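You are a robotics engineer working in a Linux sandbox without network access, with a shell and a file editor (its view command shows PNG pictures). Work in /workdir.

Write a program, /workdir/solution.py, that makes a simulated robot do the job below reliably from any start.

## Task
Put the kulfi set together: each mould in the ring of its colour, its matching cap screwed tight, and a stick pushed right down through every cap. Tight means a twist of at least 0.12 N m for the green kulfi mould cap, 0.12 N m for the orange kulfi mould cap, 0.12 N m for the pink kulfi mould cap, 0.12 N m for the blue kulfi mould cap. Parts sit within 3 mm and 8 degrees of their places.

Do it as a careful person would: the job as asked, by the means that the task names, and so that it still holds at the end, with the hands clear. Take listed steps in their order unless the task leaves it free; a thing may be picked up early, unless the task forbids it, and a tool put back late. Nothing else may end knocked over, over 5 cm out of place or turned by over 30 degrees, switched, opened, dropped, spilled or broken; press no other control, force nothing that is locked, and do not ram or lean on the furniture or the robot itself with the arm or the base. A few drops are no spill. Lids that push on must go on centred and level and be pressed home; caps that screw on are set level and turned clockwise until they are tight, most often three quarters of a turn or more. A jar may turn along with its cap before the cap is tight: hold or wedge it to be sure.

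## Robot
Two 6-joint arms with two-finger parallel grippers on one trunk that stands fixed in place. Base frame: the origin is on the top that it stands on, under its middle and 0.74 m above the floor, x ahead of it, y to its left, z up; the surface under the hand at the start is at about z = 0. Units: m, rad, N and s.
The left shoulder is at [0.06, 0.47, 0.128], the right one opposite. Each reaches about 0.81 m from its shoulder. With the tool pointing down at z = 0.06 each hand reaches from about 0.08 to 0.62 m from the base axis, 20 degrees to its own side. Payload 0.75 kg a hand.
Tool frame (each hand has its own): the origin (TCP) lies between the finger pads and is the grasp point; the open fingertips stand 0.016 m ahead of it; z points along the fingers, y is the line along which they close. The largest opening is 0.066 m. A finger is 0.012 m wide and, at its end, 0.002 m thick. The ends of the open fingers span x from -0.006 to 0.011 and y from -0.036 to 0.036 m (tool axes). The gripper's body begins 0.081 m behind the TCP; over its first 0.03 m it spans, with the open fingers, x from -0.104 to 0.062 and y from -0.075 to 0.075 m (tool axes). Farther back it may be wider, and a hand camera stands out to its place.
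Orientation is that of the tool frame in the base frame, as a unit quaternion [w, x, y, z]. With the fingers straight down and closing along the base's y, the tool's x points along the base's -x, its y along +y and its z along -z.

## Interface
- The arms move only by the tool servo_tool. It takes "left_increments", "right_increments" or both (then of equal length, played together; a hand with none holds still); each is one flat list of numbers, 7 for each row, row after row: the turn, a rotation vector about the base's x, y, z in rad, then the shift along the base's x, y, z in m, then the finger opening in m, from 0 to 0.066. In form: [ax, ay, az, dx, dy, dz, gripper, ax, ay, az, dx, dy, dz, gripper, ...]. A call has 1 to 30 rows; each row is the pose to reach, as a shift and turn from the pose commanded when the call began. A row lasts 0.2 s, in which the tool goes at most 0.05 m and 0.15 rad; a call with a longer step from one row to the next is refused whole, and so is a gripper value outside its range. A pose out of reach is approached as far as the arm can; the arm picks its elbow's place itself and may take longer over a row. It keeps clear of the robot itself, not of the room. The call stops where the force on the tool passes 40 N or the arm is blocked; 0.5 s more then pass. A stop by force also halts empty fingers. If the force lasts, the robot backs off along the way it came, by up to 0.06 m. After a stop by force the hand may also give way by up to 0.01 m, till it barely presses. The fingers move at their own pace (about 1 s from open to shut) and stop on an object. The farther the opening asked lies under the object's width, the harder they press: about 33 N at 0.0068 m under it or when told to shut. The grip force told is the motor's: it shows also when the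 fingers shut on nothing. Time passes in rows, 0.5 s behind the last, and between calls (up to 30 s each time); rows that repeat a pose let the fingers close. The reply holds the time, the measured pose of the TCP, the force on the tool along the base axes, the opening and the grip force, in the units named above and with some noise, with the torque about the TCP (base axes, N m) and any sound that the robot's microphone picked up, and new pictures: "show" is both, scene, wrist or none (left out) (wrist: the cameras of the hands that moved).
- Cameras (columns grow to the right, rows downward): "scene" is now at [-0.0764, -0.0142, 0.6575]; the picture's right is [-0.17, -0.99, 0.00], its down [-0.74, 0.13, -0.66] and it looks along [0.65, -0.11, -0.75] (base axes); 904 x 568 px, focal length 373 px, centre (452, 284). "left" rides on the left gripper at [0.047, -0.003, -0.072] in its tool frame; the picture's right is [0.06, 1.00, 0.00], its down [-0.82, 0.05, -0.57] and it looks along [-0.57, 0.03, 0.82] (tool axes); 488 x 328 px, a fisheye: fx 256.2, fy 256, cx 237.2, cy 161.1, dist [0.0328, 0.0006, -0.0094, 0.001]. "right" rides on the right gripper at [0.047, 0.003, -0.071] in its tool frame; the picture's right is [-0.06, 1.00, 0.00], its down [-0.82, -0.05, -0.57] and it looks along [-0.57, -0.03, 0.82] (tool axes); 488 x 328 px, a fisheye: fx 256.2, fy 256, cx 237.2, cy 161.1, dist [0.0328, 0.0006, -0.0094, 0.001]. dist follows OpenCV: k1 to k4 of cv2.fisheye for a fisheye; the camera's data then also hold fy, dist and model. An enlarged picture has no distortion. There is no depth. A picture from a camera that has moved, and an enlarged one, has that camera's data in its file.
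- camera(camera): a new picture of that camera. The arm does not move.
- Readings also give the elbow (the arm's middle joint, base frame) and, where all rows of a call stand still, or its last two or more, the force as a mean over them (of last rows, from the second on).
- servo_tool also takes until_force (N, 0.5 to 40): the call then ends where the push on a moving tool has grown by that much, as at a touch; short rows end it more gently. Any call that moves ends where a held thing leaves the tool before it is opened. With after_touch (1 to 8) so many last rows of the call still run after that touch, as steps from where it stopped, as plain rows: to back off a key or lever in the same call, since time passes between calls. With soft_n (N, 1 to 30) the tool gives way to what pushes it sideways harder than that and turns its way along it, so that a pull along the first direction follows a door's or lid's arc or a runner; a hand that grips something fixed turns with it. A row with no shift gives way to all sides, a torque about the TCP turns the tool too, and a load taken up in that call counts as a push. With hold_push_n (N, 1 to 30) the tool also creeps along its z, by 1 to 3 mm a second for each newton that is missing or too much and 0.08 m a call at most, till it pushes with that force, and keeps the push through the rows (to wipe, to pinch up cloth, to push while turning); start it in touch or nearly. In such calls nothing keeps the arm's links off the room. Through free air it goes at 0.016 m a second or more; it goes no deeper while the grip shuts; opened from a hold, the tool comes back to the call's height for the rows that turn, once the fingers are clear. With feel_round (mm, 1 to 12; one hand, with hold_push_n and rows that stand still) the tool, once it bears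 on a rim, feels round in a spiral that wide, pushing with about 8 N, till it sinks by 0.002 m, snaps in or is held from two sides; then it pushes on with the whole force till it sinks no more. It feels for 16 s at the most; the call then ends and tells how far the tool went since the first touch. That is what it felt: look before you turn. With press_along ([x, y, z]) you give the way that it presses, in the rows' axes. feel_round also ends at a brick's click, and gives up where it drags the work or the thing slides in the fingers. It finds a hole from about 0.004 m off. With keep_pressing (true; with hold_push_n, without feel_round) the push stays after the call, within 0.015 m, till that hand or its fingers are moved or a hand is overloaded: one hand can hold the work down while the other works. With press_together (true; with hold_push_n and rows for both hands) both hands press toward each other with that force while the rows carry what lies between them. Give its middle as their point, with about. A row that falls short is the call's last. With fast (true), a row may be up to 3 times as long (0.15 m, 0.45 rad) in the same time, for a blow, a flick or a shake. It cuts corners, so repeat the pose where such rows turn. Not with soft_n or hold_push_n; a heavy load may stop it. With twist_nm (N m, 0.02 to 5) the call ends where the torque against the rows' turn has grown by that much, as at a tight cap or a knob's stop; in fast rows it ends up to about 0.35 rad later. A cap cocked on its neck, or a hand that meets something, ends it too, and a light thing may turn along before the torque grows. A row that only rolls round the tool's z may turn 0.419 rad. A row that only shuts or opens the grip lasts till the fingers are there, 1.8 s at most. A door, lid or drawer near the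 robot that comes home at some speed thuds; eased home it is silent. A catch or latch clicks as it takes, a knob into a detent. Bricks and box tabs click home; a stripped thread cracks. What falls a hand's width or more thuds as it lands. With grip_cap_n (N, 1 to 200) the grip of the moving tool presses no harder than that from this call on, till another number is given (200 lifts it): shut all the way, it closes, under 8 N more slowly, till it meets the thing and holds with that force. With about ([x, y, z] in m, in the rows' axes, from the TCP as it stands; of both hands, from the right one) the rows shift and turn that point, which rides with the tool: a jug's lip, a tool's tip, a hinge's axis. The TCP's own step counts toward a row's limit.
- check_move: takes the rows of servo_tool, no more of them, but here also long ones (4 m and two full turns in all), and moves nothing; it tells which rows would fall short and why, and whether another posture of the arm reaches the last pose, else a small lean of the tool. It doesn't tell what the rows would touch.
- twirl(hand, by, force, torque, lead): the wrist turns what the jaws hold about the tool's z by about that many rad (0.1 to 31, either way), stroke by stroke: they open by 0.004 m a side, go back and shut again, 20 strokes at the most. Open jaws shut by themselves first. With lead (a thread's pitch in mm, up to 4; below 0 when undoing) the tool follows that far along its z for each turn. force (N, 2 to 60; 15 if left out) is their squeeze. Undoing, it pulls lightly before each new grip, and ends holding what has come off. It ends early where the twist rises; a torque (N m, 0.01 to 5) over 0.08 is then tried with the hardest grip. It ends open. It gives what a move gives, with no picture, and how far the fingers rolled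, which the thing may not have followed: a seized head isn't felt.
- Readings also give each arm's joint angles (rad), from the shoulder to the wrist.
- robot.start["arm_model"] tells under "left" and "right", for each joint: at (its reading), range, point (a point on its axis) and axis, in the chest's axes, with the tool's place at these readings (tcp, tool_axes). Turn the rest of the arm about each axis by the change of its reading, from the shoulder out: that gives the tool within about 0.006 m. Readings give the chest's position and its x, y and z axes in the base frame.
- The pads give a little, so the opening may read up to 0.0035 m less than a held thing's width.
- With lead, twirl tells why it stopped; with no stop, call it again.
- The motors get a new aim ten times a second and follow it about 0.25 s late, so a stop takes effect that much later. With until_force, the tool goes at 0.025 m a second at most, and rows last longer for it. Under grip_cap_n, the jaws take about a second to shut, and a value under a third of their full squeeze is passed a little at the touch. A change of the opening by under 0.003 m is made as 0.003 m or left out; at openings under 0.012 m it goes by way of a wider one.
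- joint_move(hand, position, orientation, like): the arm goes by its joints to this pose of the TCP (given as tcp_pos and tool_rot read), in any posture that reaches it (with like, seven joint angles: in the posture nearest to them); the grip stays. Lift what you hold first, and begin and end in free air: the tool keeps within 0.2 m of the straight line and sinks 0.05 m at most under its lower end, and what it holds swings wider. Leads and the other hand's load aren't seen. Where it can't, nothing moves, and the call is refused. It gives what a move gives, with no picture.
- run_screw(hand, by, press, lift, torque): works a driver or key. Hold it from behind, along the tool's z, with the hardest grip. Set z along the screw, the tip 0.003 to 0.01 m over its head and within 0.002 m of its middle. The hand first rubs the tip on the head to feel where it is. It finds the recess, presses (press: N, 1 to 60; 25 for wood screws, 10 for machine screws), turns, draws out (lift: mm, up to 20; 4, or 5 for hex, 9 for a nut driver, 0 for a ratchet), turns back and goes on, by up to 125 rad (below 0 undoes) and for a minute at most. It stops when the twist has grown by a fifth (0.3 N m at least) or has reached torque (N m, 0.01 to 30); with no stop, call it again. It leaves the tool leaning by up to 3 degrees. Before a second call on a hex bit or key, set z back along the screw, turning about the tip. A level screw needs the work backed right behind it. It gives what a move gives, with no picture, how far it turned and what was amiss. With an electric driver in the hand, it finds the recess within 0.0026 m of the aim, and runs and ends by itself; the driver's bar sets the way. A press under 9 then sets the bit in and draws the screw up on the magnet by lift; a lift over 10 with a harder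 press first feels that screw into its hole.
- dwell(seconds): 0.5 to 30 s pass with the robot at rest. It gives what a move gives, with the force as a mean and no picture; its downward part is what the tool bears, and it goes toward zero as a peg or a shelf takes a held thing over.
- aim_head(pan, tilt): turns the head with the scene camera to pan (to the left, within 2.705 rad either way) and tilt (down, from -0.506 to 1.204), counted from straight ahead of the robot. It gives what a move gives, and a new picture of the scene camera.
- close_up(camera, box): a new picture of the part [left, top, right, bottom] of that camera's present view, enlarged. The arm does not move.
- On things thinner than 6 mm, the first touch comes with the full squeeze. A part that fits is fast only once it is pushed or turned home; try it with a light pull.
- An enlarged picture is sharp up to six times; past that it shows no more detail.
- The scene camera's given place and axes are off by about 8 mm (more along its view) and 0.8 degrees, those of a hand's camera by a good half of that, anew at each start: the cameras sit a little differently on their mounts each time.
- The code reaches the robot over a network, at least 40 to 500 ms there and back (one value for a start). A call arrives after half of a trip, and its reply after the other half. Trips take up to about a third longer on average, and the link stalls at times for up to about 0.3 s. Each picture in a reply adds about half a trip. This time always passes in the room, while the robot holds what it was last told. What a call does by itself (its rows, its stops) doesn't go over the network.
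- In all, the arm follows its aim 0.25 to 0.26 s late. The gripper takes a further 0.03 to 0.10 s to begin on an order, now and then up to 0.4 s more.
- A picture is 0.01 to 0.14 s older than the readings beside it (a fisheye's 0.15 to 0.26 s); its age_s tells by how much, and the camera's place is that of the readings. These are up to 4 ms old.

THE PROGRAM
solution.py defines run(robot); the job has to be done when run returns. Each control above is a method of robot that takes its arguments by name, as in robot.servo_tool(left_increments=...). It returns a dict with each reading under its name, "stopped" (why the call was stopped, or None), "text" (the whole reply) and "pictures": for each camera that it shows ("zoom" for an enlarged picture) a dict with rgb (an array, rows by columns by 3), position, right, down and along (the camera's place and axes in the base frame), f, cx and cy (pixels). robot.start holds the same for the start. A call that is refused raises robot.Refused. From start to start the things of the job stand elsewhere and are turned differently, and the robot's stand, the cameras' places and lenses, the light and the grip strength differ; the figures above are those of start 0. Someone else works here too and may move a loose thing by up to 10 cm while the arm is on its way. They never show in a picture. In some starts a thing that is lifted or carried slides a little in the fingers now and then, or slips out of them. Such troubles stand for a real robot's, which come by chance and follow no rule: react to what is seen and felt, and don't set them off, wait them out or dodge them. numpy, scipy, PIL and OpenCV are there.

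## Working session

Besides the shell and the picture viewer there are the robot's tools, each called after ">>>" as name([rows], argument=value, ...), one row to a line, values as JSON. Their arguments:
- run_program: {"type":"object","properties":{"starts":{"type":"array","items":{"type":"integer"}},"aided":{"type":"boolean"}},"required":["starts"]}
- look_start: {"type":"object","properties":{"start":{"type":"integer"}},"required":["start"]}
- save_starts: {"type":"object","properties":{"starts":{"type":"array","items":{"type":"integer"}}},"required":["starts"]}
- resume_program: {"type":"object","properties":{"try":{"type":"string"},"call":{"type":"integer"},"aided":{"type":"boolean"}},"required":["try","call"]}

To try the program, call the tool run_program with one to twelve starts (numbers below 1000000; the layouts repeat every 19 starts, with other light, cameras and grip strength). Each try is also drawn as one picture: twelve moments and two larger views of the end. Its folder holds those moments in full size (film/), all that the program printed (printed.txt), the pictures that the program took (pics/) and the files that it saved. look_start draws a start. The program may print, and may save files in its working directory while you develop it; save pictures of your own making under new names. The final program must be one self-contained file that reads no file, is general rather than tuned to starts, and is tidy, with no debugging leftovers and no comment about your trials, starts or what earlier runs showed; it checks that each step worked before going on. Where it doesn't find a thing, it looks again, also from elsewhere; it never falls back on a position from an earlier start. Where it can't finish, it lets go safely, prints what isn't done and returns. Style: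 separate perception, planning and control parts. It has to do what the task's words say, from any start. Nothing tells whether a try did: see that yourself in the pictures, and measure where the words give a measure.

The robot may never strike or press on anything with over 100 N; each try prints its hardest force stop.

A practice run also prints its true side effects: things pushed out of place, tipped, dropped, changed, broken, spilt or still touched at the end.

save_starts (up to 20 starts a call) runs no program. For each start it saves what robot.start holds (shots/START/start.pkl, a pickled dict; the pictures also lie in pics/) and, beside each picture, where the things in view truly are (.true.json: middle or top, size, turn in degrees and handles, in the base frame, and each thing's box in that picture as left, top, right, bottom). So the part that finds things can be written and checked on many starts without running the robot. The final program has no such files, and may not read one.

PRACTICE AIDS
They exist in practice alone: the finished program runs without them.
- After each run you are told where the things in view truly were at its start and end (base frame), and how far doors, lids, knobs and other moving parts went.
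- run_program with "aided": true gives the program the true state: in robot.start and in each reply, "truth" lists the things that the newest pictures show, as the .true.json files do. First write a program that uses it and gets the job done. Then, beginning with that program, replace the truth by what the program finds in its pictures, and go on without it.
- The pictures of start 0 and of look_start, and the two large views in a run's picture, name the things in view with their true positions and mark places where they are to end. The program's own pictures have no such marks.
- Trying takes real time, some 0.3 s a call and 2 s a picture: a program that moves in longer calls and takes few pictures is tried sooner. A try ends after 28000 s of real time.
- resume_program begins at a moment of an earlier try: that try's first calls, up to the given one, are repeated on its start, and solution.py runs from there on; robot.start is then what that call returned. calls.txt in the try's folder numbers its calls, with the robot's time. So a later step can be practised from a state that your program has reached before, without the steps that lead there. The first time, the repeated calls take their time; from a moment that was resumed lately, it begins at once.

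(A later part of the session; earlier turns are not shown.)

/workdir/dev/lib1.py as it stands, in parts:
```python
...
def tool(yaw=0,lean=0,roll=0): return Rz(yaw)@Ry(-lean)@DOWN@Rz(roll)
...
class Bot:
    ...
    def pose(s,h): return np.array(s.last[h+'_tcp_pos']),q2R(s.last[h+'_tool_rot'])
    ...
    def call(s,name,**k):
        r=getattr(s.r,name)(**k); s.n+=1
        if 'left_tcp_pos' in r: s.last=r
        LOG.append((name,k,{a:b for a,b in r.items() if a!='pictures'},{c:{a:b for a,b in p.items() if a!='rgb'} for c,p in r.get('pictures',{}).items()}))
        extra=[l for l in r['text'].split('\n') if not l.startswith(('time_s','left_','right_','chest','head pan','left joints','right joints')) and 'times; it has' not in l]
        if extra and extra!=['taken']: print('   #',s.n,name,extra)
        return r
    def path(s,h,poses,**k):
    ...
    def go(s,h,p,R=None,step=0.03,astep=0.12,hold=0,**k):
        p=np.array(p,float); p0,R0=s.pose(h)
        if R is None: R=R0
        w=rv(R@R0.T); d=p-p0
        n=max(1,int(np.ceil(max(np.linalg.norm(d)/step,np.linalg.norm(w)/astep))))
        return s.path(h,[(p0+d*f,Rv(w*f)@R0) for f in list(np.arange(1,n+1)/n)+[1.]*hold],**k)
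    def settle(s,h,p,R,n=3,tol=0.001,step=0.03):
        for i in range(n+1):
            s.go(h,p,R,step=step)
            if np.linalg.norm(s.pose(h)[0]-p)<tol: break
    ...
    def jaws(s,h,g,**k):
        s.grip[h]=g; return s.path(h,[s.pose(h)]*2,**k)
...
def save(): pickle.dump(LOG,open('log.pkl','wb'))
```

```bash
cd /workdir; cat runs/010*/printed.txt | cut -c1-300 | head -26
```

```text
   # 83 servo_tool ["stopped in row 9 (left hand): the force on the tool changed by as much as was asked; the commanded pose now lies on the row's line, as far along as the tool got"]
#84 touch left p [0.309  0.1226 0.1254] z [-0.    -0.012 -1.   ] F [-1.1, 1.1, -0.9] T [-0.04, -0.13, 0.04] gap 0.0497 13.7 q [-0.94  0.26  1.57 -0.01  1.3  -0.94]
     ([0.314, 0.126, 0.061], 15.0, 0, [0.01, 0.112])     ([0.314, 0.126, 0.117], -30.0, 0, [0.107, 0.128])
#86 push left p [0.3092 0.1224 0.125 ] z [-0.    -0.016 -1.   ] F [-2.3, 1.7, 5.4] T [-0.1, -0.1, 0.09] gap 0.0497 13.9 q [-0.94  0.26  1.57 -0.01  1.3  -0.94]
     ([0.314, 0.126, 0.061], 15.0, 0, [0.01, 0.112])     ([0.314, 0.126, 0.117], -30.0, 0, [0.107, 0.127])
#88 turn left p [0.3098 0.1238 0.1246] z [-0.   -0.01 -1.  ] F [-0.9, 2.3, 7.3] T [0.07, 0.01, 0.1] gap 0.0497 13.4 q [-0.94  0.26  1.57 -0.01  1.3  -0.53]
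     ([0.314, 0.125, 0.061], 15.0, 0, [0.01, 0.112])     ([0.314, 0.125, 0.117], -53.0, 0, [0.107, 0.127])
#90 turn left p [0.3112 0.1254 0.1244] z [-0.006 -0.015 -1.   ] F [-1.8, 3.3, 4.4] T [0.16, -0.01, 0.09] gap 0.0497 14.0 q [-0.93  0.26  1.57 -0.01  1.3  -0.1 ]
     ([0.314, 0.125, 0.061], 14.0, 1, [0.01, 0.113])     ([0.314, 0.125, 0.117], -77.0, 1, [0.107, 0.127])
#92 turn left p [0.3128 0.1259 0.1241] z [-0.009 -0.016 -1.   ] F [-2.0, 4.9, 5.2] T [-0.04, -0.13, 0.1] gap 0.0497 13.4 q [-0.93  0.26  1.57 -0.02  1.3   0.32]
     ([0.314, 0.125, 0.061], 14.0, 0, [0.01, 0.112])     ([0.314, 0.125, 0.117], -101.0, 0, [0.106, 0.127])
#94 turn left p [0.3144 0.1267 0.1232] z [-0.012 -0.016 -1.   ] F [-2.1, 5.1, 6.7] T [-0.07, 0.01, 0.12] gap 0.0494 13.1 q [-0.92  0.27  1.57 -0.02  1.3   0.75]
     ([0.314, 0.125, 0.061], 14.0, 0, [0.01, 0.112])     ([0.314, 0.125, 0.116], -125.0, 0, [0.106, 0.126])
#96 turn left p [0.3159 0.1265 0.1228] z [-0.011 -0.02  -1.   ] F [1.1, 3.2, 8.0] T [0.13, 0.1, 0.11] gap 0.0494 12.6 q [-0.92  0.27  1.57 -0.02  1.3   1.16]
     ([0.314, 0.125, 0.061], 13.0, 0, [0.01, 0.112])     ([0.314, 0.125, 0.116], -149.0, 0, [0.106, 0.126])
#98 turn left p [0.3161 0.1261 0.1225] z [-0.012 -0.021 -1.   ] F [0.6, 2.2, 5.1] T [0.15, -0.1, 0.09] gap 0.0494 12.9 q [-0.92  0.27  1.57 -0.02  1.29  1.59]
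     ([0.313, 0.125, 0.061], 12.0, 1, [0.01, 0.113])     ([0.312, 0.126, 0.116], -173.0, 1, [0.106, 0.127])
#100 turn left p [0.3149 0.1252 0.1222] z [-0.016 -0.018 -1.   ] F [-0.5, 2.4, 6.4] T [0.09, -0.04, 0.12] gap 0.0494 14.5 q [-0.92  0.27  1.56 -0.02  1.3   2.  ]
     ([0.311, 0.126, 0.061], 7.0, 1, [0.01, 0.113])     ([0.31, 0.127, 0.116], 163.0, 1, [0.105, 0.127])
#102 turn left p [0.3152 0.1244 0.1223] z [-0.014 -0.021 -1.   ] F [-0.3, 2.2, 6.7] T [0.01, -0.03, 0.09] gap 0.0494 13.8 q [-0.92  0.27  1.56 -0.02  1.3   2.42]
     ([0.311, 0.126, 0.062], 7.0, 2, [0.01, 0.114])     ([0.31, 0.128, 0.116], 139.0, 2, [0.105, 0.128])
#104 turn left p [0.3147 0.1239 0.1225] z [-0.015 -0.02  -1.   ] F [-0.5, 1.4, 6.2] T [0.06, -0.13, 0.11] gap 0.0494 14.3 q [-0.92  0.28  1.56 -0.02  1.3   2.84]
     ([0.311, 0.126, 0.062], 6.0, 3, [0.01, 0.115])     ([0.311, 0.129, 0.117], 114.0, 4, [0.104, 0.129])
   # 105 twirl ['fingers rolled: 0.052', 'strokes: 3', 'stopped: the arm has no room for the strokes']
#106 twirl left p [0.3138 0.1225 0.1109] z [-0.024  0.02  -1.   ] F [-1.1, 0.3, 1.8] T [-0.08, 0.01, 0.08] gap 0.05 14.5 q [-0.94  0.31  1.55 -0.01  1.31  3.06]
     ([0.311, 0.128, 0.061], 5.0, 1, [0.01, 0.113])     ([0.311, 0.128, 0.116], 113.0, 1, [0.105, 0.126])
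```

```bash
cd /workdir; cat > dev/e6.py <<'E'
def run(robot):
    b=Bot(robot); B='left'; M='green kulfi mould'; C=M+' cap'; b.n=104; b.grip[B]=0.0
    def tr(tag):
        r=b.call('camera',camera=B); T={t['name']:t for t in r['truth']}
        p,R=b.pose(B); print(b.n,tag,p,'F',b.last[B+'_force'],'Tz',b.last[B+'_wrist_torque'][2],b.last[B+'_finger_gap'],b.last[B+'_finger_force'],'q6',b.q(B)[5],end='')
        for n in (M,C):
            t=T.get(n); print('  ',t and (t['centre'],t['yaw'],t['tilt']),end='')
        print()
        return T
    def roll(a,astep=0.1,**k):
        p,R=b.pose(B); n=int(np.ceil(abs(a)/astep))
        return b.path(B,[(p,R@Rz(a*i/n)) for i in range(1,n+1)],**k)
    for s in range(3):
        p,R=b.pose(B); b.path(B,[(p+UP*0.003,R),(p+UP*0.006,R)])
        b.jaws(B,0.066); b.go(B,p+UP*0.012,R)
        q=b.q(B); roll(-2.2-q[5],0.14); p2,R=b.pose(B)
        R=tool(0,0,math.atan2(R[1,0],-R[0,0]))
        T=tr('open'); c=np.array(T[C]['centre'])
        b.settle(B,c+[-0.0025,-0.004,0.008],R,step=0.004); b.jaws(B,0.0,grip_cap_n=20); tr('regrip')
        for i in range(5):
            roll(0.8,hold_push_n=6); tr('turn')
    save()
E
cat dev/lib1.py dev/e6.py > solution.py
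```

```text
(no output)
```

>>> resume_program(try="010_start5", call=104, aided=true)

```text
start 5: the program ran to its end; ended at 228 s after 61 calls; force stops 0; side effects: kulfi green cap is still touched; picture: runs/011_start5/film.png
truly, at the start (base frame, m): kulfi stand middle [0.296, 0.008, 0.034], turned -98.0 degrees; green kulfi mould middle [0.337, -0.23, 0.051], turned -69.0 degrees; kulfi stick middle [0.168, 0.107, 0.079], turned -86.0 degrees; orange kulfi mould middle [0.355, 0.271, 0.051], turned -89.0 degrees; kulfi stick middle [0.171, 0.072, 0.079], turned -86.0 degrees; pink kulfi mould middle [0.302, 0.364, 0.051], turned -88.0 degrees; kulfi stick middle [0.173, 0.036, 0.079], turned -86.0 degrees; blue kulfi mould middle [0.396, -0.329, 0.051], turned -85.0 degrees; kulfi stick middle [0.176, 0.0, 0.079], turned -86.0 degrees; green kulfi mould cap middle [0.101, 0.217, 0.01], turned -108.0 degrees; orange kulfi mould cap middle [0.282, -0.386, 0.01], turned -142.0 degrees; pink kulfi mould cap middle [0.172, -0.257, 0.01], turned 9.0 degrees; blue kulfi mould cap middle [0.243, 0.266, 0.01], turned 8.0 degrees
truly, at the end (base frame, m): kulfi stand middle [0.294, 0.008, 0.034], turned -97.0 degrees; green kulfi mould middle [0.308, 0.126, 0.061], turned 166.0 degrees; kulfi stick middle [0.168, 0.107, 0.079], turned -86.0 degrees; orange kulfi mould middle [0.355, 0.271, 0.051], turned -89.0 degrees; kulfi stick middle [0.171, 0.072, 0.079], turned -86.0 degrees; pink kulfi mould middle [0.302, 0.364, 0.051], turned -88.0 degrees; kulfi stick middle [0.173, 0.036, 0.079], turned -86.0 degrees; blue kulfi mould middle [0.396, -0.329, 0.051], turned -85.0 degrees; kulfi stick middle [0.176, 0.0, 0.079], turned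 -86.0 degrees; green kulfi mould cap middle [0.307, 0.126, 0.111], turned 139.0 degrees; orange kulfi mould cap middle [0.282, -0.386, 0.01], turned -142.0 degrees; pink kulfi mould cap middle [0.172, -0.257, 0.01], turned 9.0 degrees; blue kulfi mould cap middle [0.243, 0.266, 0.01], turned 8.0 degrees; stick block middle [0.17, 0.055, 0.018], turned -86.0 degrees; leaflet middle [0.527, -0.045, 0.133], turned -80.0 degrees
, 0.125, 0.062], -12.0, 3)   ([0.312, 0.127, 0.115], -26.0, 3)
123 turn [0.3136 0.1248 0.1205] F [0.1, 3.0, 7.6] Tz 0.13 0.0491 16.7 q6 0.995   ([0.31, 0.125, 0.062], -13.0, 3)   ([0.313, 0.127, 0.115], -71.0, 3)
125 turn [0.3133 0.123  0.1195] F [1.9, 0.1, 5.7] Tz 0.05 0.0491 16.5 q6 1.794   ([0.311, 0.126, 0.061], -15.0, 1)   ([0.312, 0.126, 0.114], -117.0, 1)
130 open [0.31   0.1186 0.1293] F [1.3, -3.0, 0.7] Tz -0.06 0.0659 0.1 q6 -2.178   ([0.31, 0.128, 0.061], -15.0, 0)   ([0.31, 0.128, 0.114], -117.0, 0)
134 regrip [0.3083 0.1239 0.1223] F [4.6, -4.9, 1.0] Tz 0.06 0.0508 16.9 q6 -2.201   ([0.31, 0.128, 0.062], -15.0, 1)   ([0.309, 0.129, 0.114], -117.0, 1)
136 turn [0.307  0.1234 0.1209] F [0.5, 0.4, 7.2] Tz 0.07 0.0508 16.8 q6 -1.389   ([0.309, 0.126, 0.061], -26.0, 1)   ([0.308, 0.127, 0.114], -162.0, 1)
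138 turn [0.3076 0.1249 0.12  ] F [-0.7, 2.8, 6.9] Tz 0.09 0.0508 16.9 q6 -0.583   ([0.309, 0.126, 0.062], -27.0, 2)   ([0.309, 0.127, 0.114], 153.0, 2)
140 turn [0.3096 0.126  0.1194] F [-0.7, 5.2, 7.4] Tz 0.12 0.0508 16.2 q6 0.216   ([0.308, 0.126, 0.062], -28.0, 2)   ([0.31, 0.127, 0.113], 107.0, 2)
142 turn [0.3106 0.1251 0.1187] F [0.9, 3.0, 7.2] Tz 0.12 0.0508 17.8 q6 1.021   ([0.308, 0.126, 0.062], -28.0, 2)   ([0.309, 0.127, 0.113], 61.0, 2)
144 turn [0.3102 0.1242 0.1177] F [-1.2, 2.5, 7.7] Tz 0.07 0.0508 17.0 q6 1.819   ([0.309, 0.126, 0.061], -29.0, 0)   ([0.308, 0.127, 0.112], 15.0, 1)
149 open [0.3073 0.1205 0.1265] F [1.9, -1.7, 0.5] Tz -0.05 0.0656 0.0 q6 -2.166   ([0.307, 0.128, 0.061], -28.0, 0)   ([0.307, 0.128, 0.112], 15.0, 0)
155 regrip [0.3038 0.1247 0.1207] F [0.5, -0.4, 0.1] Tz 0.1 0.0516 17.5 q6 -2.208   ([0.308, 0.128, 0.064], -27.0, 5)   ([0.303, 0.129, 0.114], 16.0, 5)
157 turn [0.3043 0.1232 0.1174] F [-1.7, 3.1, 7.1] Tz 0.05 0.0502 16.1 q6 -1.388   ([0.308, 0.126, 0.062], -48.0, 3)   ([0.306, 0.128, 0.113], -35.0, 3)
159 turn [0.3057 0.1247 0.1146] F [-2.7, 4.4, 7.4] Tz 0.14 0.0497 16.1 q6 -0.588   ([0.308, 0.126, 0.061], -60.0, 1)   ([0.308, 0.127, 0.112], -82.0, 1)
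161 turn [0.3079 0.1259 0.1138] F [-1.4, 5.0, 7.1] Tz 0.14 0.0497 16.3 q6 0.216   ([0.309, 0.126, 0.061], -103.0, 1)   ([0.309, 0.126, 0.112], -128.0, 1)
163 turn [0.309  0.1259 0.1134] F [-0.4, 4.4, 7.4] Tz 0.08 0.0497 16.1 q6 1.019   ([0.308, 0.126, 0.061], -149.0, 0)   ([0.308, 0.126, 0.111], -174.0, 0)
165 turn [0.3101 0.1248 0.1125] F [0.7, 2.9, 6.4] Tz 0.18 0.0494 16.1 q6 1.815   ([0.308, 0.126, 0.061], 166.0, 0)   ([0.307, 0.126, 0.111], 139.0, 0)
```

```bash
cd /workdir; cat runs/011*/printed.txt | cut -c1-300 | head -12
```

```text
110 open [0.312  0.1202 0.1267] F [2.9, -5.1, 1.0] Tz -0.09 0.0659 0.0 q6 -2.164   ([0.311, 0.127, 0.061], 6.0, 0)   ([0.311, 0.127, 0.116], 114.0, 0)
115 regrip [0.3084 0.1236 0.1241] F [3.3, -3.2, 0.4] Tz 0.04 0.0502 16.9 q6 -2.21   ([0.311, 0.127, 0.062], 6.0, 3)   ([0.308, 0.128, 0.117], 114.0, 3)
117 turn [0.3091 0.1223 0.1218] F [-0.2, 2.7, 6.9] Tz 0.09 0.0494 17.0 q6 -1.401   ([0.311, 0.125, 0.062], -11.0, 2)   ([0.31, 0.126, 0.116], 66.0, 2)
119 turn [0.3094 0.1242 0.1212] F [-1.1, 3.7, 7.0] Tz 0.14 0.0491 16.5 q6 -0.602   ([0.311, 0.125, 0.062], -12.0, 3)   ([0.311, 0.127, 0.116], 20.0, 3)
121 turn [0.3119 0.1252 0.1207] F [0.4, 3.8, 6.3] Tz 0.14 0.0491 16.7 q6 0.201   ([0.311, 0.125, 0.062], -12.0, 3)   ([0.312, 0.127, 0.115], -26.0, 3)
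123 turn [0.3136 0.1248 0.1205] F [0.1, 3.0, 7.6] Tz 0.13 0.0491 16.7 q6 0.995   ([0.31, 0.125, 0.062], -13.0, 3)   ([0.313, 0.127, 0.115], -71.0, 3)
125 turn [0.3133 0.123  0.1195] F [1.9, 0.1, 5.7] Tz 0.05 0.0491 16.5 q6 1.794   ([0.311, 0.126, 0.061], -15.0, 1)   ([0.312, 0.126, 0.114], -117.0, 1)
130 open [0.31   0.1186 0.1293] F [1.3, -3.0, 0.7] Tz -0.06 0.0659 0.1 q6 -2.178   ([0.31, 0.128, 0.061], -15.0, 0)   ([0.31, 0.128, 0.114], -117.0, 0)
134 regrip [0.3083 0.1239 0.1223] F [4.6, -4.9, 1.0] Tz 0.06 0.0508 16.9 q6 -2.201   ([0.31, 0.128, 0.062], -15.0, 1)   ([0.309, 0.129, 0.114], -117.0, 1)
136 turn [0.307  0.1234 0.1209] F [0.5, 0.4, 7.2] Tz 0.07 0.0508 16.8 q6 -1.389   ([0.309, 0.126, 0.061], -26.0, 1)   ([0.308, 0.127, 0.114], -162.0, 1)
138 turn [0.3076 0.1249 0.12  ] F [-0.7, 2.8, 6.9] Tz 0.09 0.0508 16.9 q6 -0.583   ([0.309, 0.126, 0.062], -27.0, 2)   ([0.309, 0.127, 0.114], 153.0, 2)
140 turn [0.3096 0.126  0.1194] F [-0.7, 5.2, 7.4] Tz 0.12 0.0508 16.2 q6 0.216   ([0.308, 0.126, 0.062], -28.0, 2)   ([0.31, 0.127, 0.113], 107.0, 2)
```

```bash
cd /workdir; cat > dev/e6.py <<'E'
def run(robot):
    b=Bot(robot); B='left'; M='green kulfi mould'; C=M+' cap'; b.n=165; b.grip[B]=0.0
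    def tr(tag):
        r=b.call('camera',camera=B); T={t['name']:t for t in r['truth']}
        p,R=b.pose(B); print(b.n,tag,p,'F',b.last[B+'_force'],'Tz',b.last[B+'_wrist_torque'][2],b.last[B+'_finger_gap'],b.last[B+'_finger_force'],'q6',b.q(B)[5],end='')
        for n in (M,C):
            t=T.get(n); print('  ',t and (t['centre'],t['yaw'],t['tilt']),end='')
        print(' rel',(T[C]['yaw']-T[M]['yaw']+180)%360-180)
        return T
    def roll(a,astep=0.1,**k):
        p,R=b.pose(B); n=int(np.ceil(abs(a)/astep))
        return b.path(B,[(p,R@Rz(a*i/n)) for i in range(1,n+1)],**k)
    p,R=b.pose(B); b.path(B,[(p+UP*0.003,R),(p+UP*0.006,R)])
    b.jaws(B,0.066); b.go(B,p+UP*0.012,R)
    q=b.q(B); roll(-2.9-q[5],0.14); p2,R=b.pose(B)
    for i in range(3):
        roll(0.2,0.04); b.call('dwell',seconds=0.6); print('free',b.last[B+'_wrist_torque'])
    p2,R=b.pose(B)
    R=tool(0,0,math.atan2(R[1,0],-R[0,0]))
    T=tr('open'); c=np.array(T[C]['centre'])
    b.settle(B,c+[0.0,-0.003,0.007],R,step=0.004); b.jaws(B,0.0,grip_cap_n=200); tr('regrip')
    for f in [5,10,15,20,25,30]:
        b.path(B,[b.pose(B)]*8,hold_push_n=f)
        roll(0.6,0.04,hold_push_n=f,twist_nm=0.2); t1=b.last[B+'_wrist_torque'][2]; b.call('dwell',seconds=0.6); tr(f'turn {f} {t1}')
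    save()
E
cat dev/lib1.py dev/e6.py > solution.py
```

```text
(no output)
```

>>> resume_program(try="011_start5", call=165, aided=true)

```text
start 5: the program ran to its end; ended at 305 s after 41 calls; force stops 0; side effects: kulfi green is still touched; kulfi green cap is still touched; picture: runs/012_start5/film.png
truly, at the start (base frame, m): kulfi stand middle [0.296, 0.008, 0.034], turned -98.0 degrees; green kulfi mould middle [0.337, -0.23, 0.051], turned -69.0 degrees; kulfi stick middle [0.168, 0.107, 0.079], turned -86.0 degrees; orange kulfi mould middle [0.355, 0.271, 0.051], turned -89.0 degrees; kulfi stick middle [0.171, 0.072, 0.079], turned -86.0 degrees; pink kulfi mould middle [0.302, 0.364, 0.051], turned -88.0 degrees; kulfi stick middle [0.173, 0.036, 0.079], turned -86.0 degrees; blue kulfi mould middle [0.396, -0.329, 0.051], turned -85.0 degrees; kulfi stick middle [0.176, 0.0, 0.079], turned -86.0 degrees; green kulfi mould cap middle [0.101, 0.217, 0.01], turned -108.0 degrees; orange kulfi mould cap middle [0.282, -0.386, 0.01], turned -142.0 degrees; pink kulfi mould cap middle [0.172, -0.257, 0.01], turned 9.0 degrees; blue kulfi mould cap middle [0.243, 0.266, 0.01], turned 8.0 degrees
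truly, at the end (base frame, m): kulfi stand middle [0.294, 0.008, 0.034], turned -97.0 degrees; green kulfi mould middle [0.311, 0.126, 0.061], turned 28.0 degrees; kulfi stick middle [0.168, 0.107, 0.079], turned -86.0 degrees; orange kulfi mould middle [0.355, 0.271, 0.051], turned -89.0 degrees; kulfi stick middle [0.171, 0.072, 0.079], turned -86.0 degrees; pink kulfi mould middle [0.302, 0.364, 0.051], turned -88.0 degrees; kulfi stick middle [0.173, 0.036, 0.079], turned -86.0 degrees; blue kulfi mould middle [0.396, -0.329, 0.051], turned -85.0 degrees; kulfi stick middle [0.176, 0.0, 0.079], turned -86.0 degrees; green kulfi mould cap middle [0.31, 0.126, 0.112], turned -17.0 degrees; orange kulfi mould cap middle [0.282, -0.386, 0.01], turned -142.0 degrees; pink kulfi mould cap middle [0.172, -0.257, 0.01], turned 9.0 degrees; blue kulfi mould cap middle [0.243, 0.266, 0.01], turned 8.0 degrees; stick block middle [0.17, 0.055, 0.018], turned -86.0 degrees; leaflet middle [0.527, -0.045, 0.133], turned -80.0 degrees
free [-0.04, 0.01, 0.05]
free [-0.01, -0.05, 0.08]
free [0.09, -0.02, 0.07]
177 open [0.3065 0.123  0.1185] F [1.3, -1.7, -0.5] Tz 0.07 0.0656 0.3 q6 -2.271   ([0.308, 0.127, 0.061], 165.0, 0)   ([0.308, 0.127, 0.111], 138.0, 0) rel -27.0
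182 regrip [0.3079 0.1243 0.1183] F [2.7, -3.6, 0.0] Tz -0.03 0.0513 28.9 q6 -2.33   ([0.307, 0.127, 0.061], 165.0, 0)   ([0.307, 0.127, 0.112], 138.0, 0) rel -27.0
186 turn 5 0.1 [0.3083 0.1244 0.1182] F [-0.5, 1.5, 6.7] Tz 0.07 0.0513 28.9 q6 -1.731   ([0.308, 0.126, 0.061], 131.0, 1)   ([0.307, 0.127, 0.112], 104.0, 1) rel -27.0
190 turn 10 0.2 [0.3086 0.1237 0.1173] F [0.6, 1.4, 9.9] Tz 0.11 0.0513 28.6 q6 -1.136   ([0.308, 0.126, 0.061], 98.0, 1)   ([0.307, 0.127, 0.112], 70.0, 1) rel -28.0
194 turn 15 0.16 [0.31   0.1225 0.1161] F [0.9, 1.6, 17.2] Tz 0.14 0.0513 29.3 q6 -0.532   ([0.309, 0.126, 0.061], 69.0, 0)   ([0.309, 0.126, 0.111], 36.0, 0) rel -33.0
198 turn 20 0.26 [0.3107 0.1211 0.1015] F [0.9, 2.4, 20.7] Tz 0.14 0.0467 28.3 q6 0.056   ([0.31, 0.126, 0.061], 58.0, 0)   ([0.31, 0.126, 0.111], 18.0, 0) rel -40.0
202 turn 25 0.3 [0.3098 0.1192 0.0923] F [-2.0, 3.8, 25.1] Tz 0.21 0.0448 23.8 q6 0.642   ([0.31, 0.126, 0.061], 30.0, 0)   ([0.31, 0.126, 0.111], -15.0, 0) rel -45.0
   # 204 servo_tool ['stopped in row 3 (left hand): the torque grew by the amount asked; the commanded pose is now the measured one']
206 turn 30 -0.1 [0.3095 0.1181 0.0841] F [-2.2, 1.8, 0.2] Tz -0.08 0.0435 26.1 q6 0.665   ([0.31, 0.126, 0.061], 28.0, 1)   ([0.31, 0.126, 0.112], -17.0, 1) rel -45.0
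```

```bash
cd /workdir; ls; ls dev runs; cat dev/lib1.py
```

```text
dev
mont.py
pics
runs
shots
solution.py
start0
v
dev:
a1.py
a2.py
a3.py
a4.py
e1.py
e2.py
e3.py
e4.py
e5.py
e6.py
kin.py
lib0.py
lib1.py
vis0.py

runs:
002_start1
003_start5
004_start5
005_start5
006_start5
007_start5
008_start5
009_start5
010_start5
011_start5
012_start5
import numpy as np, pickle, math
from scipy.spatial.transform import Rotation as Rot
np.set_printoptions(suppress=True,linewidth=200,precision=4)
def q2R(q): return Rot.from_quat([q[1],q[2],q[3],q[0]]).as_matrix()
def rv(R): return Rot.from_matrix(R).as_rotvec()
def Rv(v): return Rot.from_rotvec(v).as_matrix()
Ry=lambda a:Rv([0,a,0]); Rz=lambda a:Rv([0,0,a])
DOWN=np.diag([-1.,1,-1]); UP=np.array([0,0,1.])
def tool(yaw=0,lean=0,roll=0): return Rz(yaw)@Ry(-lean)@DOWN@Rz(roll)
SH={'left':np.array([0.06,0.47,0.128]),'right':np.array([0.06,-0.47,0.128])}
SG={'left':np.array([-1,1,1,-1,1,-1.]),'right':np.ones(6)}
L1=math.hypot(0.0595,0.3);BETA=math.atan2(0.0595,0.3)
def fk(h,q):
    R1=Rz(q[0])@Ry(q[1]); R2=R1@Ry(q[2]); R=R2@Rz(q[3])@Ry(q[4])@Rz(q[5])
    return SH[h]+R1@[0.0595,0,0.3]+0.3*R2[:,2]+0.2*R[:,2],R
def ik(h,p,R):
    w=np.array(p)-0.2*R[:,2]-SH[h]; r=math.hypot(w[0],w[1]); c=(w@w-L1**2-0.09)/(0.6*L1)
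    if c>1: return None
    g=math.acos(c); q1=math.atan2(w[1],w[0]); q2=math.atan2(r,w[2])-math.atan2(0.3*math.sin(g),L1+0.3*c)-BETA; q3=g+BETA
    M=(Rz(q1)@Ry(q2+q3)).T@R
    return np.array([q1,q2,q3,math.atan2(M[1,2],M[0,2]),math.acos(M[2,2]),math.atan2(M[2,1],-M[2,0])])
def head(h,p): return math.atan2(p[1]-SH[h][1],p[0]-SH[h][0])
LOG=[]
class Bot:
    def __init__(s,robot):
        s.r=robot; s.last=robot.start; s.grip={'left':0.066,'right':0.066}; s.n=0
    def pose(s,h): return np.array(s.last[h+'_tcp_pos']),q2R(s.last[h+'_tool_rot'])
    def q(s,h): return np.array(s.last[h+'_joint angles'])[[0,1,3,4,5,6]]*SG[h]
    def call(s,name,**k):
        r=getattr(s.r,name)(**k); s.n+=1
        if 'left_tcp_pos' in r: s.last=r
        LOG.append((name,k,{a:b for a,b in r.items() if a!='pictures'},{c:{a:b for a,b in p.items() if a!='rgb'} for c,p in r.get('pictures',{}).items()}))
        extra=[l for l in r['text'].split('\n') if not l.startswith(('time_s','left_','right_','chest','head pan','left joints','right joints')) and 'times; it has' not in l]
        if extra and extra!=['taken']: print('   #',s.n,name,extra)
        return r
    def path(s,h,poses,**k):
        p0,R0=s.pose(h)
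        while poses:
            ch,poses=poses[:30],poses[30:]
            rows=[]
            for p,R in ch: rows+=[*rv(R@R0.T),*(p-p0),s.grip[h]]
            p0,R0=ch[-1]
            r=s.call('servo_tool',**{h+'_increments':[float(x) for x in rows]},**k)
            if r['stopped']: break
        return r
    def go(s,h,p,R=None,step=0.03,astep=0.12,hold=0,**k):
        p=np.array(p,float); p0,R0=s.pose(h)
        if R is None: R=R0
        w=rv(R@R0.T); d=p-p0
        n=max(1,int(np.ceil(max(np.linalg.norm(d)/step,np.linalg.norm(w)/astep))))
        return s.path(h,[(p0+d*f,Rv(w*f)@R0) for f in list(np.arange(1,n+1)/n)+[1.]*hold],**k)
    def settle(s,h,p,R,n=3,tol=0.001,step=0.03):
        for i in range(n+1):
            s.go(h,p,R,step=step)
            if np.linalg.norm(s.pose(h)[0]-p)<tol: break
    def goq(s,h,q,**k):
        q0=s.q(h); ps=[fk(h,q0+(q-q0)*f) for f in np.linspace(0,1,41)]
        m=max(max(np.linalg.norm(a[0]-b[0])/0.035,np.linalg.norm(rv(a[1]@b[1].T))/0.12) for a,b in zip(ps,ps[1:]))
        n=max(1,int(np.ceil(m*40)))
        return s.path(h,[fk(h,q0+(q-q0)*f) for f in np.arange(1,n+1)/n],**k)
    def jaws(s,h,g,**k):
        s.grip[h]=g; return s.path(h,[s.pose(h)]*2,**k)
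    def show(s,h,tag=''):
        p,R=s.pose(h)
        print(f'#{s.n}',tag,h,'p',p.round(4),'z',R[:,2].round(3),'F',s.last[h+'_force'],'T',s.last[h+'_wrist_torque'],'gap',s.last[h+'_finger_gap'],s.last[h+'_finger_force'],'q',s.q(h).round(2))
    def truth(s,*names,cam='scene'):
        r=s.call('camera',camera=cam); T={t['name']:t for t in r['truth']}
        for n in names: print('     ',T.get(n))
        return [T.get(n) for n in names]
def save(): pickle.dump(LOG,open('log.pkl','wb'))
```

```bash
cd /workdir; cat dev/vis0.py; cat mont.py; cat dev/e6.py; cat dev/a4.py
```

```text
import numpy as np, json, cv2, pickle
from PIL import Image
from scipy.spatial.transform import Rotation as Rot
from scipy.optimize import least_squares
np.set_printoptions(suppress=True,linewidth=200,precision=4)
def Rv(v): return Rot.from_rotvec(v).as_matrix()
def rv(R): return Rot.from_matrix(R).as_rotvec()
def q2R(q): return Rot.from_quat([q[1],q[2],q[3],q[0]]).as_matrix()
def load(path):
    d=json.load(open(path+'.json')); d['rgb']=np.array(Image.open(path+'.png').convert('RGB')); return d
class Cam:
    def __init__(s,d):
        s.rgb=d['rgb']; s.p=np.array(d['position'],float)
        U,_,Vt=np.linalg.svd(np.array([d['right'],d['down'],d['along']]).T); s.R=U@Vt
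        s.f=np.array([d['f'],d.get('fy',d['f'])]); s.c=np.array([d['cx'],d['cy']]); s.k=np.array(d['dist']) if d.get('model')=='fisheye' else None
    def dist(s,t): t2=t*t; return t*(1+t2*(s.k[0]+t2*(s.k[1]+t2*(s.k[2]+t2*s.k[3]))))
    def proj(s,P):
        X=(np.asarray(P)-s.p)@s.R
        if s.k is None: return X[...,:2]/X[...,2:]*s.f+s.c-0.5
        r=np.linalg.norm(X[...,:2],axis=-1,keepdims=True)
        return X[...,:2]/r*s.dist(np.arctan2(r,X[...,2:]))*s.f+s.c-0.5
    def rays(s,uv):
        x=(np.asarray(uv,float)+0.5-s.c)/s.f
        if s.k is None: d=np.concatenate([x,np.ones_like(x[...,:1])],-1)
        else:
            r=np.linalg.norm(x,axis=-1,keepdims=True)+1e-12; t=r.copy()
            for i in range(8): t=t-(s.dist(t)-r)
            d=np.concatenate([x/r*np.sin(t),np.cos(t)],-1)
        return (d/np.linalg.norm(d,axis=-1,keepdims=True))@s.R.T
    def onz(s,uv,z):
        d=s.rays(uv); return s.p+d*((z-s.p[2])/d[...,2:])
HUE={'green':112,'orange':25,'pink':330,'blue':217}
def mask(rgb,c,tol=16,smin=0.3):
    hsv=cv2.cvtColor(rgb.astype(np.float32)/255,cv2.COLOR_RGB2HSV)
    dh=np.abs((hsv[...,0]-HUE[c]+180)%360-180)
    return ((dh<(tol*1.8 if c=='green' else tol))&(hsv[...,1]>smin)&(hsv[...,2]>0.1)).astype(np.uint8)
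def contour(rgb,c,seed):
    m=mask(rgb,c); n,lab=cv2.connectedComponents(m); m=(lab==lab[seed[1],seed[0]]).astype(np.uint8)
    k=max(cv2.findContours(m,cv2.RETR_EXTERNAL,cv2.CHAIN_APPROX_NONE)[0],key=len)[:,0].astype(float)
    return k
def sd_poly(P,poly):
    A=poly[:-1];B=poly[1:];d=B-A
    t=np.clip(((P[...,None,:]-A)*d).sum(-1)/(d*d).sum(-1),0,1)
    D=np.linalg.norm(P[...,None,:]-A-t[...,None]*d,axis=-1).min(-1)
    ins=(P[...,1]>poly[0,1])&(P[...,1]<poly[-1,1])&(P[...,0]<np.interp(P[...,1],poly[:,1]+1e-9*np.arange(len(poly)),poly[:,0]))
    return np.where(ins,-D,D)
def raysd(o,d,c,a,poly):
    t0=((c+a*poly[:,1].mean()-o)*d).sum(-1)
    t=t0[:,None]+np.linspace(-0.07,0.07,71)
    for it in range(3):
        X=o+d[:,None]*t[...,None]-c; h=X@a; r=np.linalg.norm(X-h[...,None]*a,axis=-1)
        s=sd_poly(np.stack([r,h],-1),poly); j=s.argmin(1); tb=t[np.arange(len(t)),j]
        t=tb[:,None]+np.linspace(-1,1,13)*(t[0,1]-t[0,0])
    return s.min(1)
import sys
from PIL import Image, ImageDraw
def mont(files,out,cols=2,scale=1.0):
    ims=[Image.open(f).convert('RGB') for f in files]
    w=max(i.width for i in ims); h=max(i.height for i in ims)
    rows=(len(ims)+cols-1)//cols
    W=Image.new('RGB',(w*cols,h*rows))
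    for i,im in enumerate(ims):
        ImageDraw.Draw(im).text((3,3),files[i].split('/')[-1],fill=(255,255,0))
        W.paste(im,((i%cols)*w,(i//cols)*h))
    if scale!=1: W=W.resize((int(W.width*scale),int(W.height*scale)),Image.LANCZOS)
    W.save(out)
if __name__=='__main__':
    mont(sys.argv[4:],sys.argv[1],int(sys.argv[2]),float(sys.argv[3]))
def run(robot):
    b=Bot(robot); B='left'; M='green kulfi mould'; C=M+' cap'; b.n=165; b.grip[B]=0.0
    def tr(tag):
        r=b.call('camera',camera=B); T={t['name']:t for t in r['truth']}
        p,R=b.pose(B); print(b.n,tag,p,'F',b.last[B+'_force'],'Tz',b.last[B+'_wrist_torque'][2],b.last[B+'_finger_gap'],b.last[B+'_finger_force'],'q6',b.q(B)[5],end='')
        for n in (M,C):
            t=T.get(n); print('  ',t and (t['centre'],t['yaw'],t['tilt']),end='')
        print(' rel',(T[C]['yaw']-T[M]['yaw']+180)%360-180)
        return T
    def roll(a,astep=0.1,**k):
        p,R=b.pose(B); n=int(np.ceil(abs(a)/astep))
        return b.path(B,[(p,R@Rz(a*i/n)) for i in range(1,n+1)],**k)
    p,R=b.pose(B); b.path(B,[(p+UP*0.003,R),(p+UP*0.006,R)])
    b.jaws(B,0.066); b.go(B,p+UP*0.012,R)
    q=b.q(B); roll(-2.9-q[5],0.14); p2,R=b.pose(B)
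    for i in range(3):
        roll(0.2,0.04); b.call('dwell',seconds=0.6); print('free',b.last[B+'_wrist_torque'])
    p2,R=b.pose(B)
    R=tool(0,0,math.atan2(R[1,0],-R[0,0]))
    T=tr('open'); c=np.array(T[C]['centre'])
    b.settle(B,c+[0.0,-0.003,0.007],R,step=0.004); b.jaws(B,0.0,grip_cap_n=200); tr('regrip')
    for f in [5,10,15,20,25,30]:
        b.path(B,[b.pose(B)]*8,hold_push_n=f)
        roll(0.6,0.04,hold_push_n=f,twist_nm=0.2); t1=b.last[B+'_wrist_torque'][2]; b.call('dwell',seconds=0.6); tr(f'turn {f} {t1}')
    save()
import sys; sys.path.insert(0,'dev')
from vis0 import *
c1=Cam(load('runs/007_start5/pics/011_zoom')); c2=Cam(load('runs/007_start5/pics/015_zoom'))
f1=lambda P:(np.array(P)+0.5)/4-0.5+[90,120]
f2=lambda P:(np.array(P)-[1000,0]+0.5)/5-0.5+[170,250]
obs=[(0,'top',f1([(77,520),(921,540),(490,330),(495,728),(200,392),(800,400),(200,662),(800,668)])),
(0,'bot',f1([(485,68),(200,132),(780,138),(300,92),(680,94)])),
(0,'bo',f1([(382,650),(617,655),(500,607)])),(0,'bi',f1([(415,660),(582,662),(500,624),(500,695)])),(0,'bb',f1([(500,498),(367,555),(634,562)])),
(1,'bo',f2([(1152,472),(1601,472),(1377,257),(1377,688)])),(1,'bi',f2([(1218,474),(1535,474),(1377,323),(1377,629)])),
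(1,'top',np.array([(91,322),(397,320),(244,166),(244,465)])),(1,'bot',np.array([(244,145)])),
(1,'bore',f2([(1268,420),(1372,487),(1476,408)])),(1,'throat',f2([(1268,420),(1372,347),(1476,408)]))]
def res(x):
    g={'top':(x[0],x[1]),'bot':(0.0257,0),'bo':(x[2],x[3]),'bi':(x[4],x[3]),'bb':(x[5],x[1]),'bore':(x[6],x[1]-0.002),'throat':(x[6],x[7])}
    out=[]
    for v,n,uv in obs:
        c=(c1,c2)[v]; y=x[8+5*v:13+5*v]; a=Rv([y[3],y[4],0])@[0,0,1]; p=np.array([0.282,-0.386,0])+y[:3]+a*g[n][1]
        d=c.rays(uv); X=c.p+d*((p-c.p)@a/(d@a))[:,None]
        out.append(np.linalg.norm(X-p,axis=1)-g[n][0])
    return np.concatenate(out)*1e3
r=least_squares(res,np.r_[0.025,0.015,0.007,0.02,0.005,0.008,0.0035,0.017,np.zeros(10)],x_scale=0.001)
print(r.x[:8]*1e3,r.x[8:],r.fun.std())
# true camera from rings
ctr=np.array([0.296,0.008,0.068]); yaw=np.radians(-98); u=np.array([np.cos(yaw),np.sin(yaw),0])
rings={k:ctr+u*0.08*(i-1.5) for i,k in enumerate(HUE)}
L=pickle.load(open('runs/004_start5/log.pkl','rb'))
L=[l for l in L if 'right' in l[3]]
for i,l in zip(range(4,14),L):
    c=Cam(load(f'runs/004_start5/pics/{i:03d}_right')); pts=[]
    for k,p in rings.items():
        m=mask(c.rgb,k,smin=0.25)
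        for q in cv2.findContours(m,cv2.RETR_CCOMP,cv2.CHAIN_APPROX_NONE)[0]:
            q=q[:,0]
            if len(q)<60: continue
            q=q[(q[:,1]>1)&(q[:,0]>1)&(q[:,0]<486)]
            X=c.onz(q,0.068); q=q[np.linalg.norm(X-p,axis=1)<0.045]
            if len(q)>30: pts.append((p,c.rays(q)))
    tcp=np.array(l[2]['right_tcp_pos'])
    def res(x):
        R=Rv(x[3:6]); o=tcp+R@(c.p-tcp)+x[:3]; out=[]
        for p,d in pts:
            d=d@R.T; X=o+d*((0.068-o[2])/d[:,2:]); rr=np.linalg.norm(X-p,axis=1)
            out.append(np.abs(rr-0.0286)-x[6])
        return np.concatenate(out)*1e3
    r=least_squares(res,np.r_[0,0,0.008,0,0,0,0.004],loss='cauchy',f_scale=3,x_scale=0.01)
    r=least_squares(res,r.x,loss='cauchy',f_scale=0.4,x_scale=0.01)
    print(i,tcp,'dp',(r.x[:3]*1e3).round(1),'dR',np.degrees(r.x[3:6]).round(2),r.x[6].round(4),np.median(abs(r.fun)).round(2),len(pts),l[2]['right_joint angles'])
```

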